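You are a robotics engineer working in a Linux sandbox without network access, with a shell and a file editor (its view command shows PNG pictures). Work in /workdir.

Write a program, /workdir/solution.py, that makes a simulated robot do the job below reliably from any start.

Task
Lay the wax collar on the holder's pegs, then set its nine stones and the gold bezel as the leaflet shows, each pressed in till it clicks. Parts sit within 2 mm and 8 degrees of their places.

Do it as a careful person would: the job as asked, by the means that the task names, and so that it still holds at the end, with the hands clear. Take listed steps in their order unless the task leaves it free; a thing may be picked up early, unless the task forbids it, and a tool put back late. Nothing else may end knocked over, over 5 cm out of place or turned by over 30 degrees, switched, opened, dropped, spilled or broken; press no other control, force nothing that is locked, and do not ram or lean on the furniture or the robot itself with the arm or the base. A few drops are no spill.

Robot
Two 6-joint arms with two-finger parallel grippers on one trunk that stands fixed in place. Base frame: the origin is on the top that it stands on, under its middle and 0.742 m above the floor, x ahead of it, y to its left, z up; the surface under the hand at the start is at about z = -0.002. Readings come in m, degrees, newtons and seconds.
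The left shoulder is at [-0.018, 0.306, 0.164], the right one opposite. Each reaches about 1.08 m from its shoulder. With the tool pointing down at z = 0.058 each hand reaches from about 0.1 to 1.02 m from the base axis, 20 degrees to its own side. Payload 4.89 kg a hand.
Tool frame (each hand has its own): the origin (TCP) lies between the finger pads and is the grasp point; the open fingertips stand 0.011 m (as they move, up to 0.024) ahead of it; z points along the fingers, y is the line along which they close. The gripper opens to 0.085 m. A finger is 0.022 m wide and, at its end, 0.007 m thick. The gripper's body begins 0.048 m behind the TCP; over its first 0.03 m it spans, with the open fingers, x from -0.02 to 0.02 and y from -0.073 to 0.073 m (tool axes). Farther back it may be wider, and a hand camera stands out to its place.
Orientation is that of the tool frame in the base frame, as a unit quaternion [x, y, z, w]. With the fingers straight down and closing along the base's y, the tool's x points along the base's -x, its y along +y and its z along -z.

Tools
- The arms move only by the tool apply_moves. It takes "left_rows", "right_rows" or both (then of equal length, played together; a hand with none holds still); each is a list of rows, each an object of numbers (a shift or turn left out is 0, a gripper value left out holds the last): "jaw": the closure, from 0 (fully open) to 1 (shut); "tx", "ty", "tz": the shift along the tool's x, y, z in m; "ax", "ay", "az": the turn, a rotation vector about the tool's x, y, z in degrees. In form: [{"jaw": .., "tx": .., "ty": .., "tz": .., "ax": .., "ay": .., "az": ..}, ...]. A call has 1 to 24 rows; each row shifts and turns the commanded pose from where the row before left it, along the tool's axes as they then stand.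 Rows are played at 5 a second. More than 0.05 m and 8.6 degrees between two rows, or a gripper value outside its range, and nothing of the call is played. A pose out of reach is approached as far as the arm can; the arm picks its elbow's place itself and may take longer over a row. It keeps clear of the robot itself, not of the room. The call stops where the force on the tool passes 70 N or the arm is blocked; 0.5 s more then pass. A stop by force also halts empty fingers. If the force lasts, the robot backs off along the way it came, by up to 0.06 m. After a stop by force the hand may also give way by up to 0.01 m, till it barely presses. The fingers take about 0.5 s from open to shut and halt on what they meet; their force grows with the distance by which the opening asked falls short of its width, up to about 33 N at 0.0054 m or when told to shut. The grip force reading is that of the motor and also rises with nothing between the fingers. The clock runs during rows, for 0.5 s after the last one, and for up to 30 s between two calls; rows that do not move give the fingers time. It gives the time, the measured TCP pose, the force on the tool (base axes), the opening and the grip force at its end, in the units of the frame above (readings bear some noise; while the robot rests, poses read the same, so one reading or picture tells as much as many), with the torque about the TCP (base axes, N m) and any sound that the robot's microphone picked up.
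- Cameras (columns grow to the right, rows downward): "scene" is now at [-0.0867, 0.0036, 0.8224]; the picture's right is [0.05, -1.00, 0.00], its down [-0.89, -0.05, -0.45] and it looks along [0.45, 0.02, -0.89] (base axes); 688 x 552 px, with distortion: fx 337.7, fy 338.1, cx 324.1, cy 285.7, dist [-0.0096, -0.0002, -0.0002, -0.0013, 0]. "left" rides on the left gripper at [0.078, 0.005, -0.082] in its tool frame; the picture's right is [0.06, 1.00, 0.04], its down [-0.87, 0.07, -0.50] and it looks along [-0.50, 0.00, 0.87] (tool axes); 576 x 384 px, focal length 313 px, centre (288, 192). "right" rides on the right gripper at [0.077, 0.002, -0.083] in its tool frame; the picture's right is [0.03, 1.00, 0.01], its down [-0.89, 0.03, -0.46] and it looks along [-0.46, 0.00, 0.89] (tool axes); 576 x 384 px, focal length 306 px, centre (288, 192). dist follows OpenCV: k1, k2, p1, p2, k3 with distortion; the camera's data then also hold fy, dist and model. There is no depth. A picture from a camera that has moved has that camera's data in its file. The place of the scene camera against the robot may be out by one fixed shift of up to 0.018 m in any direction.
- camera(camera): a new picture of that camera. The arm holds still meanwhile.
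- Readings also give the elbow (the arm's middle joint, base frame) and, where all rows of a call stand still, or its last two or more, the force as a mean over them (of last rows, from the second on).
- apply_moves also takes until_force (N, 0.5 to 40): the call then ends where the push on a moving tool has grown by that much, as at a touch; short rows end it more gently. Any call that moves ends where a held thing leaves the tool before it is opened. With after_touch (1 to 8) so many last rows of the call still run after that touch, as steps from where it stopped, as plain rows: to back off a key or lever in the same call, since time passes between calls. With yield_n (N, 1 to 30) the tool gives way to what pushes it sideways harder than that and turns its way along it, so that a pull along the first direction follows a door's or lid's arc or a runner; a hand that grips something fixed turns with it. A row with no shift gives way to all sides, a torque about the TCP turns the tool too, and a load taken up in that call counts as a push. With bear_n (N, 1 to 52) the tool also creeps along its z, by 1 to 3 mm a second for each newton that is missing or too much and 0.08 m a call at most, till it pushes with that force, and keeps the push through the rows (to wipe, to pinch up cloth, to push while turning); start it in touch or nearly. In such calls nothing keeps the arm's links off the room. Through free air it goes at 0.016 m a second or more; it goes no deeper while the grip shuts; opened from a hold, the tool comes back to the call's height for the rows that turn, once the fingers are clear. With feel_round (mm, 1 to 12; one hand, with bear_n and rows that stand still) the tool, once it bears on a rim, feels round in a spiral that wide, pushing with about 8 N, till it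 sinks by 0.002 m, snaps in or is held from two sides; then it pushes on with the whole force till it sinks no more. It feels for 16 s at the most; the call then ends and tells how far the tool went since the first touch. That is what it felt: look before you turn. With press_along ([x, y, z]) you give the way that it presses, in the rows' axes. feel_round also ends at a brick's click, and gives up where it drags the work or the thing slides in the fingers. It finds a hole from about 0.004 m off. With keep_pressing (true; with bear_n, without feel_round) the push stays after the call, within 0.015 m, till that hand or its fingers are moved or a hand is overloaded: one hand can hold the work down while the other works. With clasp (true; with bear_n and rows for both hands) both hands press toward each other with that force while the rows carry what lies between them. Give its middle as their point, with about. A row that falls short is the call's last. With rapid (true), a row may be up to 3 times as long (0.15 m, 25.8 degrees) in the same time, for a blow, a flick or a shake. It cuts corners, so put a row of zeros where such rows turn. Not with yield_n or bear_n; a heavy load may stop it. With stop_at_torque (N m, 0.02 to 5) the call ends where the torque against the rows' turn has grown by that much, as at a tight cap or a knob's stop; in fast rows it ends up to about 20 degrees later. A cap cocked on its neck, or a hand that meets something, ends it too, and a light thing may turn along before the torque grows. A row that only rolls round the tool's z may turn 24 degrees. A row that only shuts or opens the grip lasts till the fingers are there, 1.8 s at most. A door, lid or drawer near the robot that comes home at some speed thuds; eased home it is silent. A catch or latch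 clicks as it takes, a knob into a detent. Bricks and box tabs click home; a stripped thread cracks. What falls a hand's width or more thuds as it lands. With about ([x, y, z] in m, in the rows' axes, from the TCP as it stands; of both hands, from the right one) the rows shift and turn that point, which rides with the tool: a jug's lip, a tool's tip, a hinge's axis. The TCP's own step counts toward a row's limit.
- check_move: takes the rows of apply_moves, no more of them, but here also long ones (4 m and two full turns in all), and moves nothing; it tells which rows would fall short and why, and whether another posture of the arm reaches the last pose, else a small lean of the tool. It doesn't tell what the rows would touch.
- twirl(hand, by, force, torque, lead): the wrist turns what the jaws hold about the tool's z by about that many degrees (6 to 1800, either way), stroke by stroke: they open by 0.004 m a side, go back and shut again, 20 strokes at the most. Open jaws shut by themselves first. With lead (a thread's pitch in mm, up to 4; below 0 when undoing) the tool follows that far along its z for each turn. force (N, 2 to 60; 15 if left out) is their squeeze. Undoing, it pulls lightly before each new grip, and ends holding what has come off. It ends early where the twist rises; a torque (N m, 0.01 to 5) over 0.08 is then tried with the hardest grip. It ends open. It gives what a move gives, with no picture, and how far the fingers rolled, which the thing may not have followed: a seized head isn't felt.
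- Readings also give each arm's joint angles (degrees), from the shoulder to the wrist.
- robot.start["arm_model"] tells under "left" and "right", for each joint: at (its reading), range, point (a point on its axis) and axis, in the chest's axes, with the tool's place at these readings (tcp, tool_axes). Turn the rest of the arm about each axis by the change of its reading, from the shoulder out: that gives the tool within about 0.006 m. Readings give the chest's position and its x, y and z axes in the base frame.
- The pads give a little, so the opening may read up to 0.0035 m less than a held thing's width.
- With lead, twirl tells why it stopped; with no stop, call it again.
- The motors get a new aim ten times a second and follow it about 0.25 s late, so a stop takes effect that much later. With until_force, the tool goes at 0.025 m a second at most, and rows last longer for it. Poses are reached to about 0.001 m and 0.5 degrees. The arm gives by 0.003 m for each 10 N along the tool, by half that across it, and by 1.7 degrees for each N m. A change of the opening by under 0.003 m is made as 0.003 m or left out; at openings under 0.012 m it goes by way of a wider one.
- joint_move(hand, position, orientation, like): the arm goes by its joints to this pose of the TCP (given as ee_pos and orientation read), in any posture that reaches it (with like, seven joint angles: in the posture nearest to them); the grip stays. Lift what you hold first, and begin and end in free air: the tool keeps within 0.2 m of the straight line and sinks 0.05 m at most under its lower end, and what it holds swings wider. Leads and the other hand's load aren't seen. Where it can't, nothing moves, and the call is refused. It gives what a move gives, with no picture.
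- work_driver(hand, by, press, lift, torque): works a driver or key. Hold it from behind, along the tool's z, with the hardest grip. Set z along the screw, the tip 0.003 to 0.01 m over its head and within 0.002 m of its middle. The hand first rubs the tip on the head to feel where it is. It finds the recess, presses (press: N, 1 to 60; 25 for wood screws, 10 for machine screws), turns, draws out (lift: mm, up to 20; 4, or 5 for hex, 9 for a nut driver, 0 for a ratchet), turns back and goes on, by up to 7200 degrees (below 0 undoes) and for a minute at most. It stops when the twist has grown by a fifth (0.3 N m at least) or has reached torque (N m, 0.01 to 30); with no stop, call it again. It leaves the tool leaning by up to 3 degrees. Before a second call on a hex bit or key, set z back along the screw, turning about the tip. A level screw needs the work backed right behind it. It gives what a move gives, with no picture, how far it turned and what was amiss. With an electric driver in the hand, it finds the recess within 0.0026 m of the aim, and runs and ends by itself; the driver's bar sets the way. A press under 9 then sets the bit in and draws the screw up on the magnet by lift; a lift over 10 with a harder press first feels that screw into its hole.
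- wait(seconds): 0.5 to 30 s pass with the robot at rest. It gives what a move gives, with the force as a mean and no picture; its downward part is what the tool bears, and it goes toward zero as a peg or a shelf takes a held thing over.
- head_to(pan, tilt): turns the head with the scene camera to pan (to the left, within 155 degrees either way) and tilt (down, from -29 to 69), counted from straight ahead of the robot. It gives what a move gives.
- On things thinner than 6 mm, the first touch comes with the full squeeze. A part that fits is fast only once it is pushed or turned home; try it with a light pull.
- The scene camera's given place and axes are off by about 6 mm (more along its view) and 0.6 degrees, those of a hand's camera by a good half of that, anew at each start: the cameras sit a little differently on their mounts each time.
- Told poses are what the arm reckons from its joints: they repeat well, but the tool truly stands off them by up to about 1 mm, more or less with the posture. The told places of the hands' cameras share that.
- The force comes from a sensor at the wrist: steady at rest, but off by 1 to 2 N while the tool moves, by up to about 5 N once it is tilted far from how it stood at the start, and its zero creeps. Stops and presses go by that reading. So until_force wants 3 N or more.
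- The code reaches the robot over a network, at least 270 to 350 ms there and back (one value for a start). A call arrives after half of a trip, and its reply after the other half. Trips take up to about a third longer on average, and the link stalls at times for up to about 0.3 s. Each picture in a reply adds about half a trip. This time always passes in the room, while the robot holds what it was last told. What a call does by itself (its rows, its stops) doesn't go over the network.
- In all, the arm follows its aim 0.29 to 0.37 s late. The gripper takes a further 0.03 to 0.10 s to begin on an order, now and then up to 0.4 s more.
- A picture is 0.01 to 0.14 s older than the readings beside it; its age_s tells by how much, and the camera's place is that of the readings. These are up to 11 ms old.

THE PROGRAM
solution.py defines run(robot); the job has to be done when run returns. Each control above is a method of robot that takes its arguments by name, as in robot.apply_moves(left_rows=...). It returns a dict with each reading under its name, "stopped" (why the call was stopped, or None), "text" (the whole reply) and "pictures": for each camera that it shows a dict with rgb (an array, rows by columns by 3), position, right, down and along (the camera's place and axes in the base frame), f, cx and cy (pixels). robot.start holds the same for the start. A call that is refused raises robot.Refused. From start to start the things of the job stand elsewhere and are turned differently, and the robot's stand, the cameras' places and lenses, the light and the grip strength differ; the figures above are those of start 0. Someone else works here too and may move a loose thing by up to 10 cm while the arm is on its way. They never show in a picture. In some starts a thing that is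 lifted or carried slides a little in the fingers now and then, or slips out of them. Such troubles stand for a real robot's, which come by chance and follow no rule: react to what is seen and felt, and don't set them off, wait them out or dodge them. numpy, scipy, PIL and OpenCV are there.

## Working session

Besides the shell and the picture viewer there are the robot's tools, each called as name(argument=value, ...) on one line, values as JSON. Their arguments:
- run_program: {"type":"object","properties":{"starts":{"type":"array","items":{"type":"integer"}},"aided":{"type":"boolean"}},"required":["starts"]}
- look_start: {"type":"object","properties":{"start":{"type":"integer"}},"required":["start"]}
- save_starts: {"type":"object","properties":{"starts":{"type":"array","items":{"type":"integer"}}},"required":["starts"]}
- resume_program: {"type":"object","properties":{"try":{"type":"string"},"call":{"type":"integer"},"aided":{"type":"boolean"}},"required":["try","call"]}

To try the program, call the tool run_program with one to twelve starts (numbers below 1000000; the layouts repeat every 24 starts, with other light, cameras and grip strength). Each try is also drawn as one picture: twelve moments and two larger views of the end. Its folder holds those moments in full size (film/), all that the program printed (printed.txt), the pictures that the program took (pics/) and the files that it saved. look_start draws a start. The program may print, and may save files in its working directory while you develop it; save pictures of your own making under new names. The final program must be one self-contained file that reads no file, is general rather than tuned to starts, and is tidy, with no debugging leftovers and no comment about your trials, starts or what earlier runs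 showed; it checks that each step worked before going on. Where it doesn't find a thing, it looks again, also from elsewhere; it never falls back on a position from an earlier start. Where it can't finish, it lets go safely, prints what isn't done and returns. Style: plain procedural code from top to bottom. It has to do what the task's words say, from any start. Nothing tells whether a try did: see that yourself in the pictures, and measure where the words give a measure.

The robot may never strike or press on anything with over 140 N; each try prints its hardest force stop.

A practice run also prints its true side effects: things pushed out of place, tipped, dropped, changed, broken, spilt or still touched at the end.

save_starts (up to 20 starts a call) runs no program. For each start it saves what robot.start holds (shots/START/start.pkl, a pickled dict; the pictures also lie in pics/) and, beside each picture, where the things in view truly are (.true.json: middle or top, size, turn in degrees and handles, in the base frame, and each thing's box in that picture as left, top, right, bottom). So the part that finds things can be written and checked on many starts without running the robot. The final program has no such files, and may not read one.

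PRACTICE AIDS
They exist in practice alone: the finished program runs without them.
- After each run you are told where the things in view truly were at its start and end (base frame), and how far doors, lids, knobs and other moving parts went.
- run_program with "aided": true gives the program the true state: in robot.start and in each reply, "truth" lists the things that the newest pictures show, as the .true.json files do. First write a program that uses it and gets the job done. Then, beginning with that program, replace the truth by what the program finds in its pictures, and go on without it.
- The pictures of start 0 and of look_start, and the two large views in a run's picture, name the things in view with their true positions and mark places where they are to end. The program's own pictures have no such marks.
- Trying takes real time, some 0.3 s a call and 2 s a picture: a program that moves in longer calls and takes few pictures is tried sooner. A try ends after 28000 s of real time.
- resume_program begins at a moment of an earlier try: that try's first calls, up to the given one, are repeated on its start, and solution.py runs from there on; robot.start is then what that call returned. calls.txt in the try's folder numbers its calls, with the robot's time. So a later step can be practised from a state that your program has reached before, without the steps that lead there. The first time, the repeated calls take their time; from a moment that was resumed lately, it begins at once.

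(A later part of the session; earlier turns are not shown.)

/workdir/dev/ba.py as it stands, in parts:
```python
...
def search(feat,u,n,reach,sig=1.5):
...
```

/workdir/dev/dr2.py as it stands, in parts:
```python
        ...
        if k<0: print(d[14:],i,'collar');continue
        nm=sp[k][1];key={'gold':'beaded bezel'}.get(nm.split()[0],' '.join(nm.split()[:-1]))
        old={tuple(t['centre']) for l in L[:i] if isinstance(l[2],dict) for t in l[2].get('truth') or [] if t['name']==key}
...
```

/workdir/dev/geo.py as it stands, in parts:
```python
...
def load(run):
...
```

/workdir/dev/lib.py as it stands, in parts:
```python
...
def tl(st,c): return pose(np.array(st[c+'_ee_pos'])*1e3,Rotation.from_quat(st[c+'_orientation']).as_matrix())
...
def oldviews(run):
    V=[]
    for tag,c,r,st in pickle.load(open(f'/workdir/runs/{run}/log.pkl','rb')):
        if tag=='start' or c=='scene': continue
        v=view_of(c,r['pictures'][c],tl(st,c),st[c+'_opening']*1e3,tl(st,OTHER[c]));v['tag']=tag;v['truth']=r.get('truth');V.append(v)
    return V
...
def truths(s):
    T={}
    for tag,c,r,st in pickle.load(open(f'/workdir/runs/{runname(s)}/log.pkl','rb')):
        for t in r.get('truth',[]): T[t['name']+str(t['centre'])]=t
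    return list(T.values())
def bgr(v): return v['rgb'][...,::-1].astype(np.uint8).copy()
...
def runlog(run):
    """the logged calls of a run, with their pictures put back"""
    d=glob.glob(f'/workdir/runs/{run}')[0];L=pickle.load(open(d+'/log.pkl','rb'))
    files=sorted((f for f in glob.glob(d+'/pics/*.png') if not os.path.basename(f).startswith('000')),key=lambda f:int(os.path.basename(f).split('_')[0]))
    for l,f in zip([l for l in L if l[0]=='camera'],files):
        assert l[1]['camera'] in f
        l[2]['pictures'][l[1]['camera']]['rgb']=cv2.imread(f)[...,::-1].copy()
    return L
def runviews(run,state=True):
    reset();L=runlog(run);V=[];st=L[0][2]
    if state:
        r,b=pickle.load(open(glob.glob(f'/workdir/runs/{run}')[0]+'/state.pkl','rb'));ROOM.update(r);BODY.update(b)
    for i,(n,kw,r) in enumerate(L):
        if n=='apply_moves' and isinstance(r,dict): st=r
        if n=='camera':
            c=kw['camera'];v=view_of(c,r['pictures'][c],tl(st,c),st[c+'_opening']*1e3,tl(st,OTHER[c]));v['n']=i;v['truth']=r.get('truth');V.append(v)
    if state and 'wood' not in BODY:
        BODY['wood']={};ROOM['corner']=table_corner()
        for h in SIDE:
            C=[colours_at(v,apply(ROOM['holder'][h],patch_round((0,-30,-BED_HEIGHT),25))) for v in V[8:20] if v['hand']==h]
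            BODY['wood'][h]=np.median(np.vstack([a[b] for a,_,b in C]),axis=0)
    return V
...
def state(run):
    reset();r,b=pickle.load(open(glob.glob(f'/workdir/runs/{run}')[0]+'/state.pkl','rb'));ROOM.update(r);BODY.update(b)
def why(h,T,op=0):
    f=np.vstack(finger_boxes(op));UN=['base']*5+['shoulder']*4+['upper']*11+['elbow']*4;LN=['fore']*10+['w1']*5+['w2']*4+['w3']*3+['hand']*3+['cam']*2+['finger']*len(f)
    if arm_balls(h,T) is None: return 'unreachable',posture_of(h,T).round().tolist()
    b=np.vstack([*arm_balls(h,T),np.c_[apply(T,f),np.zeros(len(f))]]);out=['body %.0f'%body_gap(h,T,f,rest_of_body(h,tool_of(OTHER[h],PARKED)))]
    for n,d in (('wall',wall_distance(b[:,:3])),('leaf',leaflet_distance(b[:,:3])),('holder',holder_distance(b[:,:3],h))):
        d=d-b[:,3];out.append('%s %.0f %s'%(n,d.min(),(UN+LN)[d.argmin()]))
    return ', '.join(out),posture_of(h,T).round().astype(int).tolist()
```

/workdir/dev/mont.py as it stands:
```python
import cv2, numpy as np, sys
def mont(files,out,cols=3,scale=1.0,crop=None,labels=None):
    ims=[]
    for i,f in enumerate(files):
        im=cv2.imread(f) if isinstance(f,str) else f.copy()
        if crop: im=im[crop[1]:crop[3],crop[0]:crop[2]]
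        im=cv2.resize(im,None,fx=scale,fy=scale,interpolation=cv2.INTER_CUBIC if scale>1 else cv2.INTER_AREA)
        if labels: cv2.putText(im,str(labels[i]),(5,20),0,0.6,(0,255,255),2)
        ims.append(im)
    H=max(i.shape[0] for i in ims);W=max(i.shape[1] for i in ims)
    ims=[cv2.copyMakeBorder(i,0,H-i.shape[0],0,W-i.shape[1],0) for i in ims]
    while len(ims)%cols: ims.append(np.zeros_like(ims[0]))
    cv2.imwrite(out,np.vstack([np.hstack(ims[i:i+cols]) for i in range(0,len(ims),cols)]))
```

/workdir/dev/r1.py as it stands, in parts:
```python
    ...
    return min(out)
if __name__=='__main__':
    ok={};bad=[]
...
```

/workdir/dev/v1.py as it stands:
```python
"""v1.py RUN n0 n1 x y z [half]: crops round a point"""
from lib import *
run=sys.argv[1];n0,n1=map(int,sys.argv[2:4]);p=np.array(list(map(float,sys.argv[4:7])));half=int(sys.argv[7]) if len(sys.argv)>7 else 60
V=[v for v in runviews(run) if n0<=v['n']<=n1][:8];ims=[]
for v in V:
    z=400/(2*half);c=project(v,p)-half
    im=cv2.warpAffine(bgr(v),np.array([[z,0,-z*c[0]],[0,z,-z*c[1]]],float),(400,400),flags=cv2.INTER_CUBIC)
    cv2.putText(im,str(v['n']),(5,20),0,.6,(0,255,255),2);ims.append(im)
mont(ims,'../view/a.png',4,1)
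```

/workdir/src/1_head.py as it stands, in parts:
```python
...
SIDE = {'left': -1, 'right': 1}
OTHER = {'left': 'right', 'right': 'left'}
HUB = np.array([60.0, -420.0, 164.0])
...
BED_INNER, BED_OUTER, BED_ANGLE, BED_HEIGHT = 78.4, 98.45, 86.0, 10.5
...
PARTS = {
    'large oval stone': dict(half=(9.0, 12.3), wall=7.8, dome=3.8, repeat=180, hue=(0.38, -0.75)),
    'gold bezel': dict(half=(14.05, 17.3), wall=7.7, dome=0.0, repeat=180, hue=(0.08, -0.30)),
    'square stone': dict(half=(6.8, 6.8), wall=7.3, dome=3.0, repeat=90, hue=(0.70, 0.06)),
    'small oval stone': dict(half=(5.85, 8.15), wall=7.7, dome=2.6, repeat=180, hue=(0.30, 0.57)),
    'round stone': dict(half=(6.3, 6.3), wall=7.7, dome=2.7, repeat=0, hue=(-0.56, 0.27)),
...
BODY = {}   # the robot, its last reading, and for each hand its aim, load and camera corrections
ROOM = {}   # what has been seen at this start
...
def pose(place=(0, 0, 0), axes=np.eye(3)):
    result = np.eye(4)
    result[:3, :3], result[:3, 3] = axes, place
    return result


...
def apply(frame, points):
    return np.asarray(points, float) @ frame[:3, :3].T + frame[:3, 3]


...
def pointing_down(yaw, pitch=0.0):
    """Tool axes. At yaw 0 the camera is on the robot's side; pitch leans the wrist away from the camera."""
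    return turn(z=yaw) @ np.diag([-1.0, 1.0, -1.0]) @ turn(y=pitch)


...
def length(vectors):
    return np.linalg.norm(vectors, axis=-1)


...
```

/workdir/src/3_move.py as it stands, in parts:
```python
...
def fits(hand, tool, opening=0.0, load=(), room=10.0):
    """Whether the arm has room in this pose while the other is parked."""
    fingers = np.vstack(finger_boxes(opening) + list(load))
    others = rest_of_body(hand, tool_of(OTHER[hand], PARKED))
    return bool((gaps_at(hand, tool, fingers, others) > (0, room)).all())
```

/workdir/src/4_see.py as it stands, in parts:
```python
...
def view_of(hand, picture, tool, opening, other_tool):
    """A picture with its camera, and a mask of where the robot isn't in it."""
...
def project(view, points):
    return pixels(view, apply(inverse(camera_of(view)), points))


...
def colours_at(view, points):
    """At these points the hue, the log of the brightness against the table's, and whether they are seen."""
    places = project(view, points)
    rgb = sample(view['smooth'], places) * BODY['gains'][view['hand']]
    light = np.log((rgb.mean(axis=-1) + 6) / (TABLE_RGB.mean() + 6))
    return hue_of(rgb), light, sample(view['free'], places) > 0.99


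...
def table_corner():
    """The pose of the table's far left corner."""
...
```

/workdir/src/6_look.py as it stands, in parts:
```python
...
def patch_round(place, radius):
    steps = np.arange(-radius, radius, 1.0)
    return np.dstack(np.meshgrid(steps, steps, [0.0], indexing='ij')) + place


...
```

View /workdir/view/a.png

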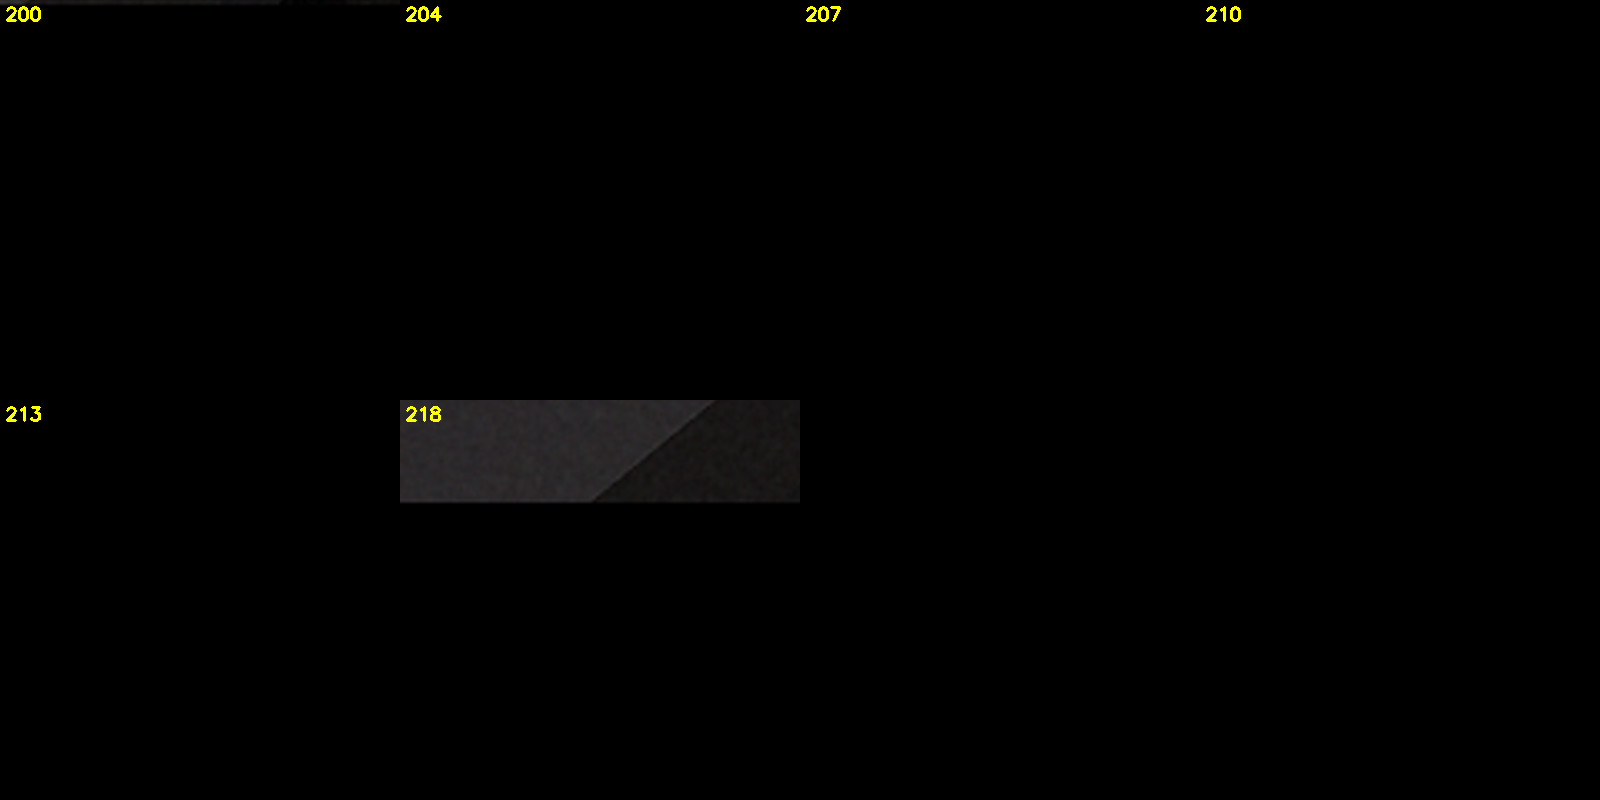

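```bash
cd /workdir/dev && python v1.py 034_start4 197 232 140 -345 -3 90; sed -n 192,212p ../runs/034_start4/trace.txt | cut -c1-200; cat > t9.py <<'EOF'
from lib import *
state('034_start4')
for h in SIDE:
  for pitch in (0,-20,20,35,-35):
    print(h,pitch,[yaw for yaw in range(0,360,15) if fits(h,pose((140,-345,-3),pointing_down(yaw,pitch))@pose((0,0,-24)),20,room=-1)])
  for yaw in (0,90,180,270): print(why(h,pose((140,-345,21),pointing_down(yaw)),20))
import json
for s in range(24):
    T=truths(s);P=[(t['name'],np.array(t['centre'])*1e3) for t in T if 'stone' in t['name'] and 'board' not in t['name'] and 'carton' not in t['name'] or 'bezel' in t['name']]
    print(s,len(P),[(n[:9],p[:2].round().tolist()) for n,p in P if length((p-HUB)[:2])<215 or length(p[:2])<125])
EOF
python t9.py
```

```text
 197  check_sighting(square stone [138.0, -348.0, 0.1]) -> (left <143.5 -345.1 -3.3 y-166.5 t57.0> view)
 197   look_at(left [138.0, -348.0, 0.1] 170 83.68 15) -> view
 197    open_to(left 0) -> None | <277.2 77.0 81.2 y83.7 t0.2> F[-0.3, -0.6, -0.6] op0.0 g46.0  
 198    travel(left <149.8 -281.4 55.4 y83.7 t30.0>) -> True | <149.6 -281.2 55.2 y83.6 t30.0> F[0.2, -0.2, 0.3] op0.0 g45.1  
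 201   spot_parts((view) square stone [..]) -> ((0.27 [143.0, -347.0, 0.1]))
 201   look_at(left [143.0, -347.0, 0.1] 165 83.61 -25) -> view
 201    travel(left <170.4 -340.5 109.6 y-176.4 t25.0>) -> True | <170.6 -340.6 108.4 y-176.4 t25.1> F[-0.3, -0.9, -0.8] op0.0 g45.9  
 205   fit_part((view view) square stone [143.0, -347.0, 0.1]) -> {pose:<140.2 -345.4 -7.2 y102.5 t0.0> scale:1.05 match:0.62}
 205   look_at(left [143.0, -347.0, 0.1] 165 173.61 -20) -> view
 205    travel(left <159.8 -338.6 111.1 y-166.4 t20.0>) -> True | <159.9 -338.3 111.6 y-166.6 t20.0> F[0.0, -0.8, -0.2] op0.0 g45.7  
 208   fit_part((view view view) square stone [143.0, -347.0, 0.1]) -> {pose:<143.5 -345.1 -3.3 y-166.5 t57.0> scale:1.05 match:0.72}
 208  take_part(left square stone <143.5 -345.1 -3.3 y-166.5 t57.0> view) -> None
 208  check_sighting(square stone [139.77, -345.96, -0.78]) -> (left <141.5 -345.1 -5.2 y-76.9 t46.2> view)
 208   look_at(left [139.77, -345.96, -0.78] 170 -166.61 15) -> view
 208    travel(left <149.8 -339.1 116.0 y-166.6 t15.0>) -> True | <150.0 -339.6 116.4 y-166.7 t14.9> F[0.6, -0.7, -0.5] op0.0 g46.2  
 211   spot_parts((view) square stone [..]) -> ((0.81 [137.77, -346.96, 0.1]))
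 211   look_at(left [137.77, -346.96, 0.1] 165 -166.70 -25) -> view
 211    travel(left <164.2 -336.7 109.3 y-166.7 t25.0>) -> True | <164.4 -336.9 109.9 y-166.6 t24.8> F[0.0, -1.3, -0.4] op0.0 g46.0  
 214   fit_part((view view) square stone [137.77, -346.96, 0.1]) -> {pose:<141.5 -345.1 -5.2 y-76.9 t46.2> scale:1.05 match:0.96}
 214  take_part(left square stone <141.5 -345.1 -5.2 y-76.9 t46.2> view) -> None
 214  check_sighting(square stone [138.21, -345.86, -2.01]) -> (left <140.1 -346.5 -7.1 y102.8 t9.7> view)
left 0 []
left -20 [210, 225, 240]
left 20 []
left 35 []
left -35 [210, 225, 240]
('body -44, wall 246 base, leaf 265 w1, holder 241 base', [74, 757, 21, 0, 0, 74])
('body -39, wall 246 base, leaf 265 w1, holder 241 base', [74, 757, 21, 0, 0, 164])
('body -35, wall 246 base, leaf 265 w1, holder 241 base', [74, 757, 21, 0, 0, -106])
('body -39, wall 246 base, leaf 265 w1, holder 240 cam', [74, 757, 21, 0, 0, -16])
right 0 []
right -20 []
right 20 []
right 35 [75]
right -35 [180, 195, 210, 225, 240, 255]
('unreachable', [-47.0, 0.0, 21.0, 0.0, -0.0, -47.0])
('unreachable', [-47.0, 0.0, 21.0, 0.0, -0.0, -137.0])
('unreachable', [-47.0, 0.0, 21.0, 0.0, -0.0, 133.0])
('unreachable', [-47.0, 0.0, 21.0, 0.0, -0.0, 43.0])
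0 10 [('round sto', [178.0, -296.0])]
1 10 []
2 10 [('square st', [100.0, -252.0]), ('beaded be', [109.0, 48.0])]
3 10 [('small rou', [13.0, -250.0]), ('beaded be', [103.0, 49.0]), ('small ova', [217.0, -418.0])]
4 10 [('small ova', [92.0, -2.0]), ('beaded be', [260.0, -350.0]), ('square st', [140.0, -345.0])]
5 10 []
6 10 [('small ova', [96.0, -259.0])]
7 10 [('large ova', [78.0, 42.0]), ('square st', [249.0, -391.0])]
8 10 [('small rou', [158.0, -362.0])]
9 10 [('large ova', [222.0, -330.0]), ('round sto', [168.0, -273.0])]
10 10 [('small rou', [115.0, 9.0])]
11 10 [('small rou', [106.0, -299.0])]
12 10 [('round sto', [150.0, -336.0])]
13 10 []
14 10 [('round sto', [85.0, -59.0])]
15 10 []
16 10 [('small ova', [112.0, -270.0]), ('small rou', [214.0, -335.0])]
17 10 [('round sto', [147.0, -264.0])]
18 10 [('small ova', [97.0, -242.0]), ('round sto', [230.0, -361.0])]
19 10 []
20 10 [('small ova', [192.0, -367.0]), ('small rou', [82.0, -76.0]), ('small rou', [169.0, -247.0])]
21 10 []
22 10 [('large ova', [220.0, -322.0]), ('beaded be', [244.0, -381.0])]
23 10 [('round sto', [190.0, -268.0])]
```

View /workdir/view/a.png

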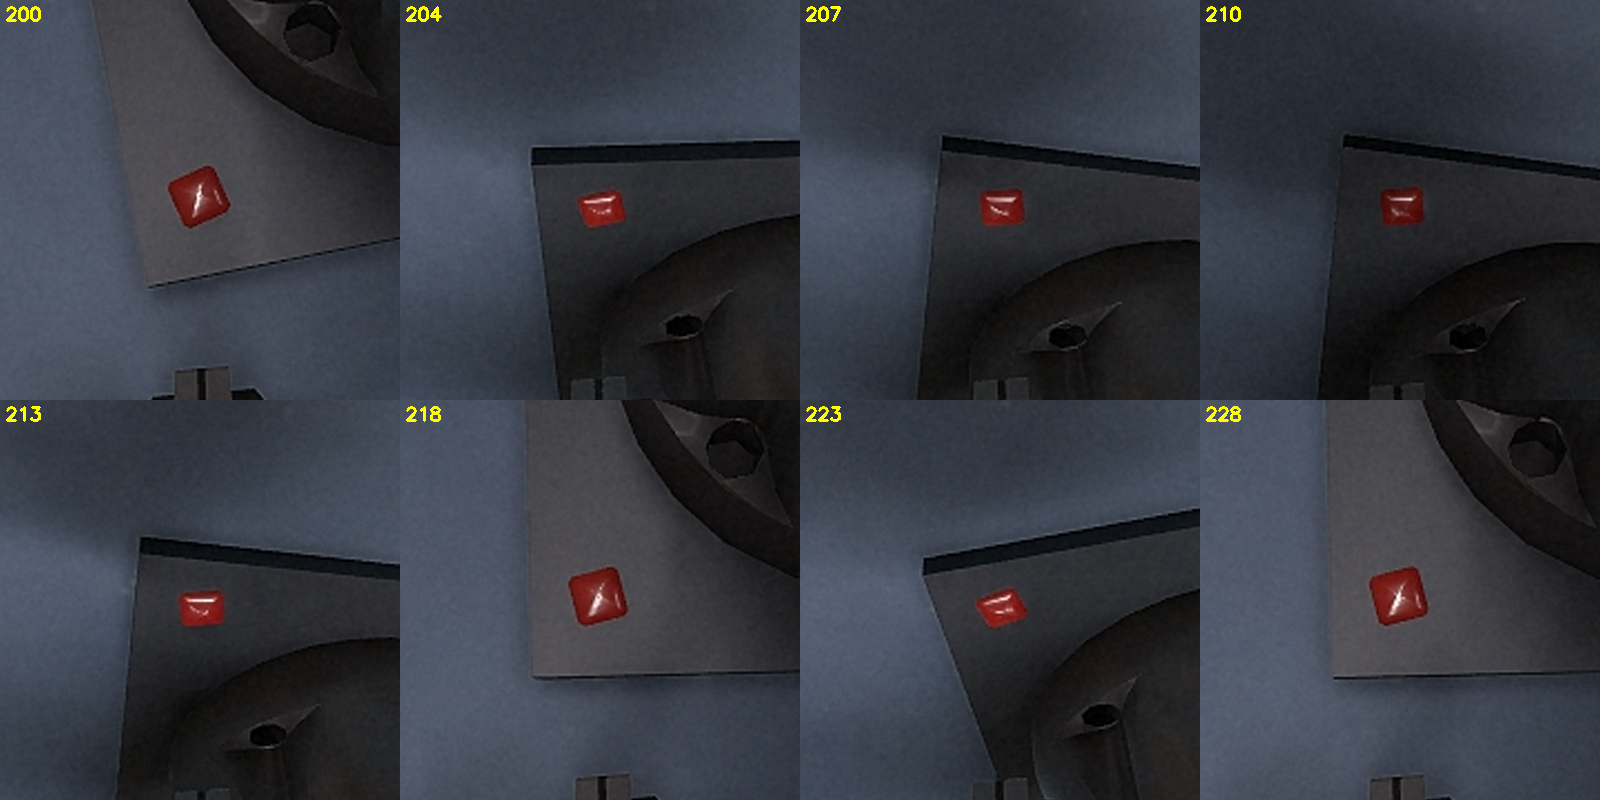

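```bash
cd /workdir/dev && python dig.py 034_start13 034_start17 034_start18 034_start21 034_start23 | cut -c1-640; python dig.py 034_start19 | head -8 | cut -c1-800
```

```text
== /workdir/runs/034_start19
109 large oval 0.00 [R f.92 take<-0.1 -0.0 27.6> .71 h-4.0 seat-FAIL X DROP127 [- f.40/T71 [R f.69/T42 f.67/T42 f.69/T43 take<2.2 -0.9 24.9>t25 .74 h-3.0 PUTDOWN h2.0 [R f.73 take<1.8 -0.0 17.2>t35 .76 h-7.7 take<1.8 -0.0 17.2>t35 .70 h-0.7 PUTDOWN h1.3 [R f.76/T85 take<-11.0 0.0 20.3>t85 .76 h-7.7 PUTDOWN h0.7 [R f.91 take<0.4 0.0 28.4> .68 h-3.5 seat SLID1.1 .71 h1.8 p
245 gold bezel 0.00 [R f.74 take<-0.4 0.0 27.8> .78 h-5.6 seat-FAIL X DROP263 [- f.43/T66 f.41/T80 f.30/T42 [- [R f.51 f.67 f.73 take<6.0 -0.0 18.4> .85 h-4.0 PUTDOWN X h11.8 [R XXXXXXXXXX f.87 take<4.1 -0.0 19.6>t35 .90 h-0.4 PUTDOWN XXX h8.2 [R f.92 take<-0.7 0.0 27.4> .82 h-4.3 seat SLID1.5 .72 h1.9 *SNAP
374 square 20.20 [R f.91 take<0.1 0.0 28.3> .92 h-4.0 seat-FAIL X DROP393 [- [R f.92 take<0.2 -0.0 28.4> .68 h-4.2 seat .61 h1.2 p
424 square -20.20 [R f.82 take-FAIL .87 h1.9 [R f.81 take<7.2 0.0 28.1> .83 h-3.7 PUTDOWN h-0.0 [R f.79 take<0.4 -0.0 28.4> .74 h-3.4 seat-FAIL X DROP484 [R f.78/T13 take-FAIL .60 h3.6 [R f.74/T25 take-FAIL .57 h4.0 [R f.83/T22 take-FAIL .56 h4.7 [R f.83/T24 take<-8.4 -0.0 24.9>t44 .55 h0.6 PUTDOWN h0.9 [R f.87 take<-0.1 0.0 28.4> .86 h-3.7 seat SLID1.3 .76 h2.0 p
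580 small oval 37.45 [R f.93 take<0.3 -0.0 28.0> .80 h-3.6 seat SLID1.4 .72 h1.7 p
632 round 53.70 [R f.93 take<-0.1 0.0 28.2> .92 h-3.4 seat-FAIL X DROP651 [R f.95 take<-0.2 -0.0 28.5> .86 h-4.5 seat .72 h1.9 p
676 round -53.70 [R f.94 take<0.4 0.0 28.6> .90 h-3.8 seat-FAIL X DROP695 [- [- SWEEP [- [- [L f.87/T11 take-FAIL .89 h13.5 [- SWEEP [R f.87 take<0.1 0.0 28.3> .82 h-5.8 seat .73 h0.3 p top-FAIL h-0.1 p [R f.67 f.65 f.64 take<-0.5 0.0 28.1> .67 h-2.2 seat .98 h2.0 p top-FAIL h0.0 p [- [- [R f.68 f.68 f.66 take<0.0 0.0 28.7> .63 h-2.5 seat .91 h2.0 p top-FAIL h-0.1 p [- SWEEP [- [L f.90/T10 take<-7.6 -0.0 25.3>t10 .77 h-3.7 PUTDOWN h1.3 [- [- [- [L f.84 take<0.3 0.0 28.4> .87 h-6.0 seat .81 h0.6 p top-FAIL h0.6 p [L f.75 take-FAIL .76 h-3.0 !STOP1057 [L f.60/T73 f.61/T71 f.60/T62 take<-1.6 0.0 23.5>t62 .52 h-0.9 PUTDOWN h-1.9 [L f.77 take<0.0 0.0 28.3> .83 h-5.8 seat .79 h0.8 p top-FAIL h-0.1 pTraceback (most recent call last):
  File "/workdir/dev/dig.py", line 34, in <module>
    for d in sorted(glob.glob('/workdir/runs/'+a),key=lambda d:int(d.split('start')[-1])): go(d)
                                                                                           ~~^^^
  File "/workdir/dev/dig.py", line 15, in go
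    elif f=='check_sighting': cur+=' [%s'%(r[1].upper() if r!='None' else '-')
                                           ~^^^
IndexError: string index out of range
```

```bash
cd /workdir/dev && sed -i "s/r\[1\].upper() if/r[1:2].upper() if/" dig.py; python dig.py 034_start13 034_start17 034_start18 034_start21 034_start23 | sed -E 's/<[-0-9. ]*>//g; s/ f\.([0-4][0-9])(\/T[0-9]+)?//g' | cut -c1-520
```

```text
== /workdir/runs/034_start13
135 gold bezel 0.00 [R f.95 take-FAIL .00 [- [R f.84 take .96 h-5.1 seat-FAIL X DROP175 [R f.85/T11 taket11 .61 h-4.2 PUTDOWN h12.4 [R f.91 taket35 .88 h-1.4 PUTDOWN h7.7 [R f.84 take .89 h-5.3 seat .77 h1.1 p top h0.5 p !LOST258
259 square 20.20 [R f.91 take .81 h-4.7 seat-FAIL X DROP278 [- [R f.95 take .95 h-4.7 seat .62 h0.9 p
414 round -53.70 [R f.97 take .91 h-4.8 seat .80 h2.7 FEEL *SNAP
439 small round 68.8 [R f.94 take .95 h-4.5 seat-FAIL X DROP460 [R f.88 take .95 h-4.7 seat .97 h3.2 FEEL *SNAP
484 small round -68. [R f.85 take .96 h-5.3 seat-FAIL X DROP502 [- [- f.51/T87 [R f.57 f.55 f.55 take-FAIL .52 h1.8 [- [- [- f.57/T31 f.58 [- [- [- f.58 f.54/T40 SWEEP [L f.66/T48 f.64/T52 f.62/T52 take-FAIL .36 [- [- [- [- f.57/T87 f.52/T89 [- f.50/T67 [- SWEEP [R f.54/T53 f.63/T56 f.60/T40 take-FAIL .36 [R f.65/T43 f.63/T43 f.61/T51 take-FAIL .36 [- [- [- [R f.65/T54 f.63/T49 f.62/T37 take-FAIL .46 h3.9 [- [- [- [- [- [R f.67/T51 f.66/T54 f.62/T50 take-FAIL .43 [- [- f.54/T88 f.50/T82 [- [- [R f.59/T58 f.64/T47 f
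1227 large oval 0.00 [- f.54/T33 f.50 [- [- [- [- [- SWEEP [- [- [- [- [- [- SWEEP [- [- [- [- [- [- SWEEP [- XXX [- XXXXXXXXXXXXX [- XXXXXXXXXXXXX [- XXXXXXXXXXXXX [- [-
1454 gold bezel 0.00 [- XXXXXXXXXXXXX [- XXXXXXXXXXXXX [ XXXXXX
== /workdir/runs/034_start17
112 large oval 0.00 [R f.94 take .89 h-4.8 seat-FAIL X DROP130 [- [R f.83 taket35 .64 h-7.5 taket35 .92 h-0.5 PUTDOWN h1.2 [- [R f.79/T12 taket12 .75 h-5.7 PUTDOWN h2.2 [R f.88 take .83 h-6.0 seat .51 h-0.2 p top-FAIL h-0.8 p [R f.80/T12 taket12 .62 h-2.8 PUTDOWN h5.8 [R f.81 taket34 .79 h-7.7 taket34 .92 h-0.5 PUTDOWN h4.2 [- [R f.77/T18 taket17 .68 h-4.8 PUTDOWN h3.5 [R f.79/T11 taket11 .85 h-5.4 PUTDOWN h2.1 [R f.88 take .78 h-7.2 seat .61 h2.2 p top-FAIL h-0.6 p [R f.76/T14 taket14 .53 h-6.2 PUTDOWN h2.6
391 gold bezel 0.00 [R f.84 take .91 h-5.1 seat-FAIL X DROP410 [R f.61 f.70 take-FAIL .73 h-4.2 !STOP428 [R f.73 take .71 h-10.5 seat .45 h4.7 FEEL p top h0.5 p !STOP462 *SNAP
466 square 20.20 [R f.99 take .97 h-4.6 seat-FAIL X DROP485 [- [R f.98 take .81 h-4.0 seat .61 h1.5 p
517 square -20.20 [R f.96 take .90 h-4.5 seat-FAIL X DROP536 [- [R f.87/T87 taket67 .57 h-1.4 PUTDOWN h-0.6 [- [R f.97 take .80 h-4.8 seat .55 h1.3 p
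599 small oval 37.45 [R f.90 take .78 h-4.3 seat-FAIL X DROP618 [R f.68/T60 f.62/T41 f.55/T59 take-FAIL [R f.54/T67 f.62/T38 take-FAIL [R f.72/T58 take-FAIL [R f.67/T44 f.64/T42 f.58/T44 take-FAIL [R f.57/T25 f.63/T38 take-FAIL [R f.70/T43 take-FAIL [R f.69/T60 f.65/T43 f.59/T56 take-FAIL [R f.55/T66 f.55/T26 f.62/T34 take-FAIL [R f.71/T60 taket60 .58 h-3.6 PUTDOWN h-0.4
728 small oval -37.4 [- [- [- [- [- [- SWEEP [- [L f.93/T84 taket84 .77 h-2.6 PUTDOWN h24.5 !STOP823 [- [L f.97 take .91 h-4.5 seat-FAIL X DROP851 [- [L f.74 take-FAIL .28 [- [L f.84/T12 taket12 .73 h-3.3 PUTDOWN h13.6 [L f.62/T32 f.80 taket34 .81 h-7.1 taket34 .70 h-0.5 PUTDOWN h6.0 [L f.93/T48 taket48 .69 h-2.8 PUTDOWN h15.1 [L f.83 take .84 h-11.1 seat .54 h1.6 p top-FAIL h-0.2 p [L f.88 take .78 h-4.0 seat .52 h3.2 FEEL p top-FAIL h0.4 p [L f.91 take .85 h-4.2 seat .62 h3.6 FEEL p top-FAIL h0.2 p [L f.86 take .
1119 round -53.70 [L f.95 take .79 h-4.4 seat-FAIL X DROP1137 [- [L f.96 take .76 h-4.0 seat .84 h2.0 p
1168 small round 68.8 [L f.90 take .90 h-4.1 seat-FAIL X DROP1188 [- f.56/T75 f.51/T79 [- [- f.51/T43 [- f.53/T78 f.54/T81 f.54/T64 [- [- f.53/T84 SWEEP [R f.91 take .89 h-4.7 seat .93 h1.6 p
1309 small round -68. [- [- f.52/T81 [- f.53/T58 [- [- [- SWEEP [- [- f.52/T76 [- f.50/T80 [- [L f.67/T52 f.64/T56 f.62/T41 take-FAIL .36 [- [- [- f.56/T87 f.51/T89 [- [- [- SWEEP [- [- [- [- [- [- SWEEP [L f.54 f.53 f.60/T34 take-FAIL .44 [- [L f.62 f.60 f.61 take-FAIL .51 h-3.6 !STOP1666 [L f.60 f.53/T15 f.59/T67 take-FAIL .57 h3.6 [- [- [- [- [L f.65/T33 f.61/T55 f.59/T36 take-FAIL .55 h-3.0 [- [- [- [L f.66/T62 f.62/T61 f.60/T37 take-FAIL .29 [- [- f.51/T77 [- [- f.53/T33 [- [L f.62/T55 f.61/T56 f.59/T51 take-F
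== /workdir/runs/034_start18
135 gold bezel 0.00 [R f.84 take .95 h-5.3 seat-FAIL X DROP154 [- [R f.79 take .88 h-5.8 PUTDOWN X !LOST176 [- [R f.83 take .77 h-5.9 seat .70 h1.9 p top h0.5 p !LOST213
216 square 20.20 [R f.96 take .85 h-4.5 seat-FAIL X DROP235 [R f.92 take .94 h-3.7 seat SLID1.1 .77 h1.6 p
260 square -20.20 [R f.97 take .98 h-5.2 seat-FAIL X DROP279 [R f.80 take .69 h-5.3 seat .79 h1.8 p
304 small oval 37.45 [R f.93 take .76 h-4.4 seat-FAIL X !LOST321 [R f.87 take .78 h-4.5 seat .98 h1.3 p
348 small oval -37.4 [L f.97 take .97 h-4.2 seat-FAIL X DROP369 [- [L f.95 take .97 h-3.8 seat .67 h1.4 p
400 round 53.70 [L f.95 take .93 h-3.8 seat-FAIL X DROP419 [- [L f.86 take .77 h-3.7 seat .79 h1.4 p
451 round -53.70 [L f.95 take .89 h-4.6 seat-FAIL X DROP469 [- [R f.70/T42 taket42 .60 h-4.8 PUTDOWN X !LOST494 [R f.71 take .86 h-6.1 take .95 h-3.0 PUTDOWN h8.0 [- [R f.74/T46 take-FAIL .62 h3.2 [R f.70/T44 take-FAIL .48 h-3.9 [R f.82 take .52 h-5.4 PUTDOWN h-0.2 [R f.91 take .82 h-6.1 seat SLID-1.1 .79 h-0.3 p top-FAIL h-0.4 p [R f.85/T11 taket11 .75 h-4.6 PUTDOWN h1.5 [R f.74 take .78 h-5.9 seat SLID-1.3 .76 h0.2 p top-FAIL h-0.2 p [R f.74 taket34 .91 h-7.7 taket34 .54 h-1.9 PUTDOWN h6.4
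708 small round 68.8 [R f.95 take .97 h-5.1 seat-FAIL X DROP726 [- [- [- f.64/T54 f.59/T58 f.54/T60 [- f.53/T47 [- f.55 f.54 f.53 [- f.52/T75 SWEEP [- [- [- f.50/T86 [- [- [- SWEEP [- [- [- [- f.54/T32 f.50/T83 [- [- SWEEP [- [- [- f.50/T79 f.51/T88 f.50/T78 [- [- [-
1053 small round -68. [- f.66/T76 f.63/T71 f.53/T73 [L f.53 f.55/T55 f.57/T47 take-FAIL [- [- [L f.81/T89 taket89 .96 h-2.8 PUTDOWN h13.8 [- f.62 f.59/T74 f.52 [- [- [- f.61/T83 f.65/T86 f.53/T44 [- [- SWEEP [- [- [- f.54/T60 [- f.60/T38 f.60/T44 [- [R f.66/T51 f.67/T49 f.58/T48 take-FAIL .45 [- [- [- f.50/T88 [- [- f.50/T56 [- f.51/T18 SWEEP [- [L f.59/T51 f.60/T54 f.57/T47 take-FAIL [- [- [- [- f.54/T53 [- [- f.61/T34 f.60/T51 f.50 SWEEP [- [L f.58/T43 f.61/T54 f.58/T39 take-FAIL [- [- [- [R f.96 take .85 h-4.4 s
== /workdir/runs/034_start21
139 large oval 0.00 [R f.80 take .70 h-3.3 seat-FAIL X DROP157 [R f.77/T21 taket21 .55 h-3.8 PUTDOWN h5.4 [R f.92 take .78 h-3.2 seat SLID1.2 .92 h2.2 p
205 gold bezel 0.00 [L f.75 take .82 h-6.0 seat-FAIL X DROP225 [- [L f.67 f.71 take .77 h-5.0 seat-FAIL X !LOST251 [- [L f.75 take .78 h-5.5 seat-FAIL X !LOST274 [L f.83 take .76 h-5.8 seat .79 h2.1 p top h1.4 p !STOP305 *SNAP
309 square 20.20 [L f.92 take .87 h-4.4 PUTDOWN h0.6 [L f.91 take .88 h-3.2 seat SLID1.6 .58 h2.5 FEEL *SNAP
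358 square -20.20 [L f.87 take .68 h-3.9 seat-FAIL X DROP376 [- [R f.84 take .52 h-4.2 PUTDOWN h0.1 [R f.95 take .76 h-4.2 seat .78 h2.2 p
461 small oval -37.4 [R f.95 take .76 h-3.6 seat SLID1.1 .94 h3.9 FEEL *SNAP
487 round 53.70 [R f.91 take .91 h-3.6 seat-FAIL X DROP505 [R f.84 take .74 h-5.7 seat .80 h1.9 p
556 small round 68.8 [- [R f.89 take .93 h-4.0 seat-FAIL X DROP574 [- [- [- [- [- [R f.63/T34 f.64/T47 f.59/T45 take-FAIL .29 [- [- [- [R f.64/T57 f.67/T36 f.66/T37 taket37 .45 h-0.7 PUTDOWN h14.2 [- [- [- [- [- [- SWEEP [- [- [- [L f.95 take .96 h-3.8 seat .80 h-3.0 p top-FAIL h-2.2 [L f.94 take .82 h-5.0 seat .91 h-2.5 p top-FAIL h-3.0 [L f.94 take .82 h-4.7 seat .93 h-2.5 p top-FAIL h-3.1 [L f.94 take .85 h-5.0 seat .91 h-2.9 p top-FAIL h-2.3 [L f.95 take .82 h-4.6 seat .92 h-2.7 p top-FAIL h-3.0 [L f.93 take .8
999 small round -68. [L f.94 take .84 h-4.6 seat .94 h-2.4 p top-FAIL h-3.2 [- [L f.69/T87 f.62/T85 f.68/T86 taket86 .77 h-2.2 PUTDOWN h18.1 [- [- [R f.88/T88 taket88 .81 h-3.2 PUTDOWN h15.0 [- f.51/T39 [- [- [- [- [R f.77/T89 taket89 .50 h-2.0 PUTDOWN XX h19.2 [R f.61 f.68/T22 f.58 take-FAIL .39 [- f.62/T80 [- [- [- [- [- SWEEP [- [- [- [- [- [- X SWEEP [- [- [- [- [- [- SWEEP [- [- [- [- [- [-
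== /workdir/runs/034_start23
108 large oval 0.00 [R f.87 take .78 h-4.0 seat-FAIL X DROP126 [- [R f.97 take .78 h-4.2 seat .98 h1.6 p
164 gold bezel 0.00 [R f.84 take .91 h-4.8 seat-FAIL X DROP183 [- [R f.90 take .89 h-5.4 seat .74 h1.5 p
215 square 20.20 [- [R f.93 take .89 h-3.8 seat-FAIL X DROP240 [- [R f.97 take .87 h-4.3 seat .87 h1.3 p
297 small oval 37.45 [R f.92 take .79 h-3.9 PUTDOWN h-0.4 [R f.93 take .85 h-1.9 seat SLID1.2 .82 h1.9 p
346 small oval -37.4 [R f.94 take .94 h-5.5 seat-FAIL X DROP364 [- [R f.73/T43 take-FAIL [R f.97 take .95 h-4.1 PUTDOWN h-0.7 [R f.96 take .82 h-3.5 seat .96 h2.1 p
425 round 53.70 [L f.77 take .57 h-3.5 seat-FAIL X DROP446 [- [L f.94 take .84 h-5.2 seat .67 h1.4 p
478 round -53.70 [L f.93 take .71 h-3.8 seat-FAIL X DROP497 [L f.82 take .74 h-4.1 seat .58 h1.4 p
522 small round 68.8 [L f.97 take-FAIL .94 h-5.4 !LOST536 [L f.91 take-FAIL .90 h-4.7 !LOST553 [L f.95 take-FAIL .92 h-5.0 !LOST570 [L f.93 take .90 h-4.9 seat-FAIL X DROP591 [- [L f.93/T89 taket89 .93 h-2.3 PUTDOWN h-0.7 [L f.95 take .95 h-5.0 seat .92 h1.9 p
645 small round -68. [- [- f.57/T88 [- [- [- f.56/T71 [- f.51/T85 SWEEP [- [- [- [- f.51/T79 [R f.66/T65 f.68/T43 f.61/T35 take-FAIL .39 [- [- [- f.56/T82 f.50/T81 [- f.50/T89 [- f.56 f.54 f.54 [R f.67/T52 f.63/T60 f.60/T41 take-FAIL .41 [- [- [- [- f.50/T51 [R f.55 f.56 f.57 take-FAIL .53 h3.7 [- [- [- [R f.65/T64 f.68/T46 f.60/T53 take-FAIL .30 [R f.60 f.60 f.60 take-FAIL .59 h-0.9 !LOST1012 [- [- [- [- f.62/T68 f.57 f.53/T36 [- [- SWEEP [- [- [- [- f.53/T88 [- [- SWEEP [R f.64/T59 f.59/T43 f.57/T58 take-FAIL [- 
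```

```bash
cd /workdir/dev && cat > ds.py <<'EOF'
"""data set of close looks: ds.py GLOB.. writes ds/RUN.pkl"""
from lib import *
import re
os.makedirs('ds',exist_ok=True)
def key(nm): return 'beaded bezel' if 'bezel' in nm else nm
if __name__=='__main__':
  for d in sorted(sum((glob.glob('/workdir/runs/'+a) for a in sys.argv[1:]),[])):
    run=d[14:]
    if os.path.exists(f'ds/{run}.pkl'): continue
    L=pickle.load(open(d+'/log.pkl','rb'))
    files=sorted((f for f in glob.glob(d+'/pics/*.png') if not os.path.basename(f).startswith('000')),key=lambda f:int(os.path.basename(f).split('_')[0]))
    cams={};st=L[0][2]
    for i,(n,kw,r) in enumerate(L):
        if n=='apply_moves' and isinstance(r,dict): st=r
        if n=='camera' and len(cams)<len(files):
            c=kw['camera'];cams[i]=dict(n=i,file=files[len(cams)],args=(c,r['pictures'][c],tl(st,c),st[c+'_opening']*1e3,tl(st,OTHER[c])),truth=r.get('truth') or [])
    T=open(d+'/trace.txt').read().split('\n');out=[]
    for k,l in enumerate(T):
        m=re.match(r' *(\d+)( +)check_sighting\((.*?) \[(.*?)\]',l)
        if not m: continue
        j=k+1
        while T[j] and len(re.match(r' *\d+( +)',T[j])[1])>len(m[2]): j+=1
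        n1=int(T[j].split()[0]) if T[j] else len(L)
        fp=[re.search(r'fit_part\(.*?\[(.*?)\]',x) for x in T[k:j]];fp=[x for x in fp if x]
        vs=[cams[i] for i in cams if int(m[1])<=i<n1]
        if not vs: continue
        spot=np.array(eval(fp[0][1] if fp else m[4]))
        tr=[t for v in vs for t in v['truth']]
        same=[t for t in tr if t['name']==key(m[3])]
        near=lambda ts:min(ts,key=lambda t:length((np.array(t['centre'])*1e3-spot)[:2])) if ts else None
        t=near(same);dist=length((np.array(t['centre'])*1e3-spot)[:2]) if t else 999
        out.append(dict(run=run,n=int(m[1]),name=m[3],place=np.array(eval(m[4])),spot=spot,fitted=bool(fp),views=vs,true=t,dist=dist,result=l.split('-> ')[-1]))
    pickle.dump((out,cams),open(f'ds/{run}.pkl','wb'));print(run,len(out),len(cams),len(files))
def cases(pattern='*'):
    return [c for f in sorted(glob.glob(f'/workdir/dev/ds/{pattern}.pkl')) for c in pickle.load(open(f,'rb'))[0]]
_cur=[None]
def mk(cam):
    c,p,*r=cam['args'];p=dict(p,rgb=cv2.imread(cam['file'])[...,::-1].copy());v=view_of(c,p,*r);v['n']=cam['n'];v['truth']=cam['truth'];return v
def use(run):
    if _cur[0]!=run:
        state(run);_cur[0]=run
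        if 'wood' not in BODY:
            cams=list(pickle.load(open(f'/workdir/dev/ds/{run}.pkl','rb'))[1].values());V=[mk(c) for c in cams[8:20]];BODY['wood']={};ROOM['corner']=table_corner()
            for h in SIDE:
                C=[colours_at(v,apply(ROOM['holder'][h],patch_round((0,-30,-BED_HEIGHT),25))) for v in V if v['hand']==h]
                BODY['wood'][h]=np.median(np.vstack([a[b] for a,_,b in C]),axis=0)
def views(c):
    use(c['run']);return [mk(v) for v in c['views']]
def crop(v,p,half=24,size=160,text=''):
    z=size/(2*half);c=project(v,p)-half
    im=cv2.warpAffine(bgr(v),np.array([[z,0,-z*c[0]],[0,z,-z*c[1]]],float),(size,size),flags=cv2.INTER_CUBIC)
    cv2.putText(im,text,(2,12),0,.42,(0,255,255),1);return im
EOF
time python ds.py '034*' '028*' '027*'; cat > t9.py <<'EOF'
from ds import *
import collections
C=cases()
print(C[5]['true'])
print(collections.Counter((c['name'],'neg' if c['dist']>14 else int(round(c['true']['tilt']/10)*10)) for c in C if c['fitted']).most_common())
EOF
python t9.py
```

```text
027_start0 29 110 110
027_start10 0 67 67
027_start11 12 72 72
027_start15 11 69 69
027_start2 10 81 81
027_start22 0 68 68
027_start3 12 72 72
027_start7 14 77 77
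028_start0 3 36 36
028_start10 10 69 69
028_start12 14 77 77
028_start13 10 66 66
028_start14 13 74 74
028_start22 26 127 127
028_start4 25 124 124
028_start5 13 58 58
028_start6 13 75 75
028_start8 13 74 74
034_start13 85 337 337
034_start16 35 145 145
034_start17 141 515 515
034_start18 101 379 379
034_start19 302 1046 1046
034_start21 84 303 303
034_start22 50 218 218
034_start23 127 472 472
034_start4 77 259 259
034_start5 44 177 177
{'name': 'beaded bezel', 'centre': [0.178, 0.011, 0.006], 'size': [0.028, 0.035, 0.007], 'yaw': -71.0, 'tilt': 16, 'foot_top_z': [-0.003, 0.016]}
[(('small round stone', 'neg'), 215), (('square stone', 0), 76), (('small round stone', 0), 66), (('round stone', 0), 57), (('small oval stone', 0), 56), (('gold bezel', 0), 49), (('square stone', 'neg'), 49), (('large oval stone', 0), 35), (('gold bezel', 'neg'), 31), (('large oval stone', 'neg'), 31), (('small oval stone', 'neg'), 24), (('round stone', 180), 20), (('small round stone', 90), 11), (('small oval stone', 180), 11), (('small oval stone', 140), 9), (('large oval stone', 180), 9), (('square stone', 10), 6), (('square stone', 20), 5), (('round stone', 'neg'), 5), (('gold bezel', 20), 4), (('round stone', 90), 4), (('round stone', 140), 4), (('gold bezel', 10), 4), (('gold bezel', 180), 3), (('small oval stone', 90), 3), (('large oval stone', 10), 3), (('small round stone', 40), 2), (('round stone', 40), 1), (('gold bezel', 170), 1), (('small round stone', 170), 1), (('small round stone', 180), 1), (('large oval stone', 140), 1), (('large oval stone', 90), 1), (('gold bezel', 30), 1), (('small oval stone', 10), 1), (('gold bezel', 150), 1)]
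real	0m3.635s
user	0m3.378s
sys	0m0.221s
```

```bash
cd /workdir/dev && cat > t9.py <<'EOF'
from ds import *
C=[c for c in cases('034*') if c['fitted'] and c['dist']<14 and 'bezel' not in c['name'] and len(c['views'])>1]
ims=[]
for name in PARTS:
    for lo,hi,k in ((165,181,3),(120,165,1),(-1,3,2)):
        S=[c for c in C if c['name']==name and lo<c['true']['tilt']<=hi]
        for c in S[::max(1,len(S)//k)][:k]:
            for v in views(c)[:2]: ims.append(crop(v,np.array(c['true']['centre'])*1e3,26,156,'%s %d t%d'%(c['run'][9:],c['n'],c['true']['tilt'])))
mont(ims,'../view/a.png',10,1)
EOF
python t9.py
```

```text
(no output)
```

View /workdir/view/a.png

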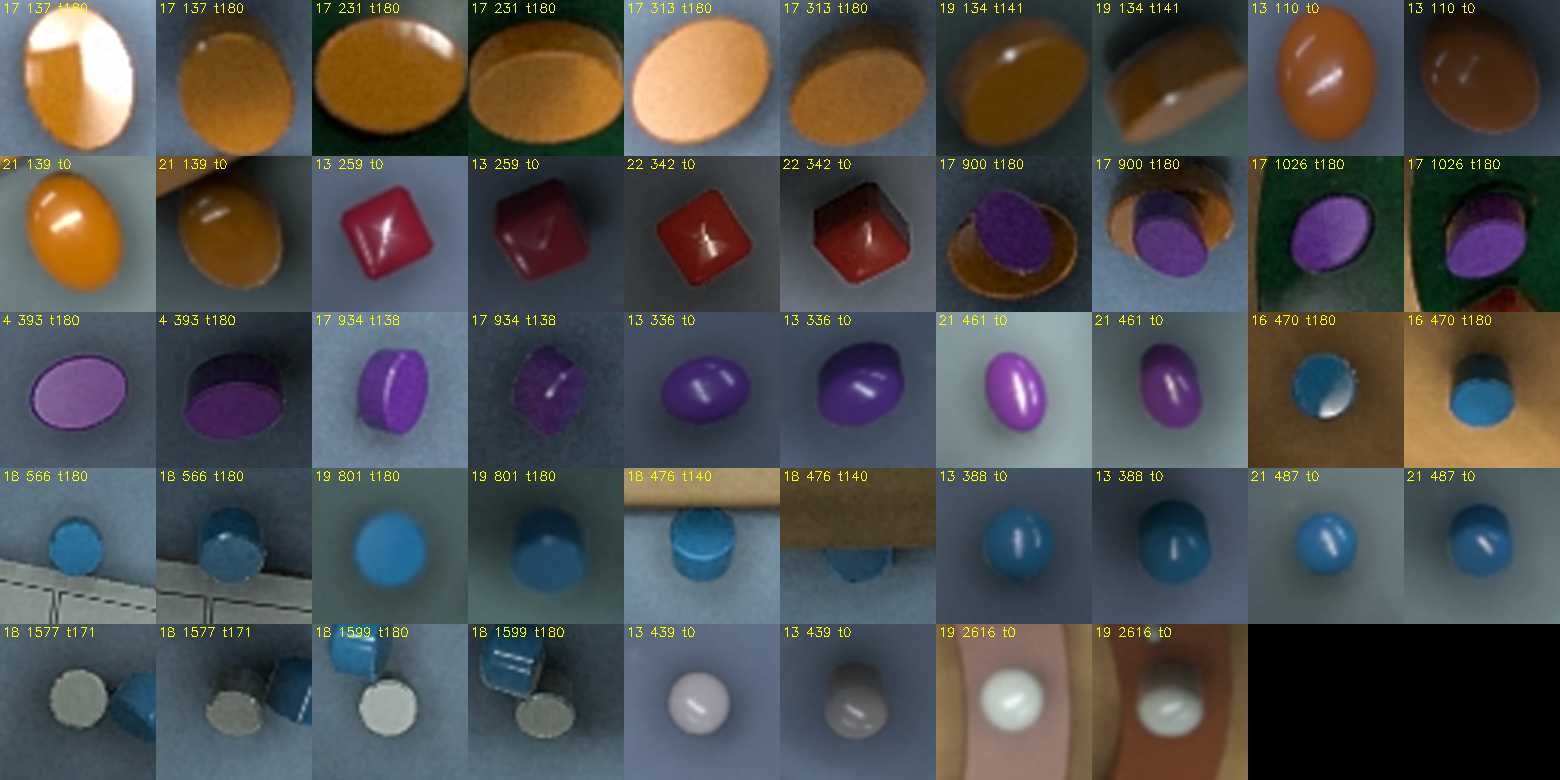

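```bash
cd /workdir/dev && cat > t9.py <<'EOF'
from ds import *
ims=[]
for run,n0 in (('034_start23',645),('034_start17',1188),('034_start18',726),('034_start13',502),('034_start22',552),('034_start21',574)):
    C=[c for c in cases(run) if c['n']>=n0 and c['name']=='small round stone'][:10]
    for c in C:
        v=views(c)[0];ims.append(crop(v,c['spot'],50,156,'%s %d %s%d,%d'%(c['run'][9:],c['n'],'f' if c['fitted'] else '',*c['spot'][:2])))
mont(ims,'../view/a.png',10,1)
EOF
python t9.py
```

```text
(no output)
```

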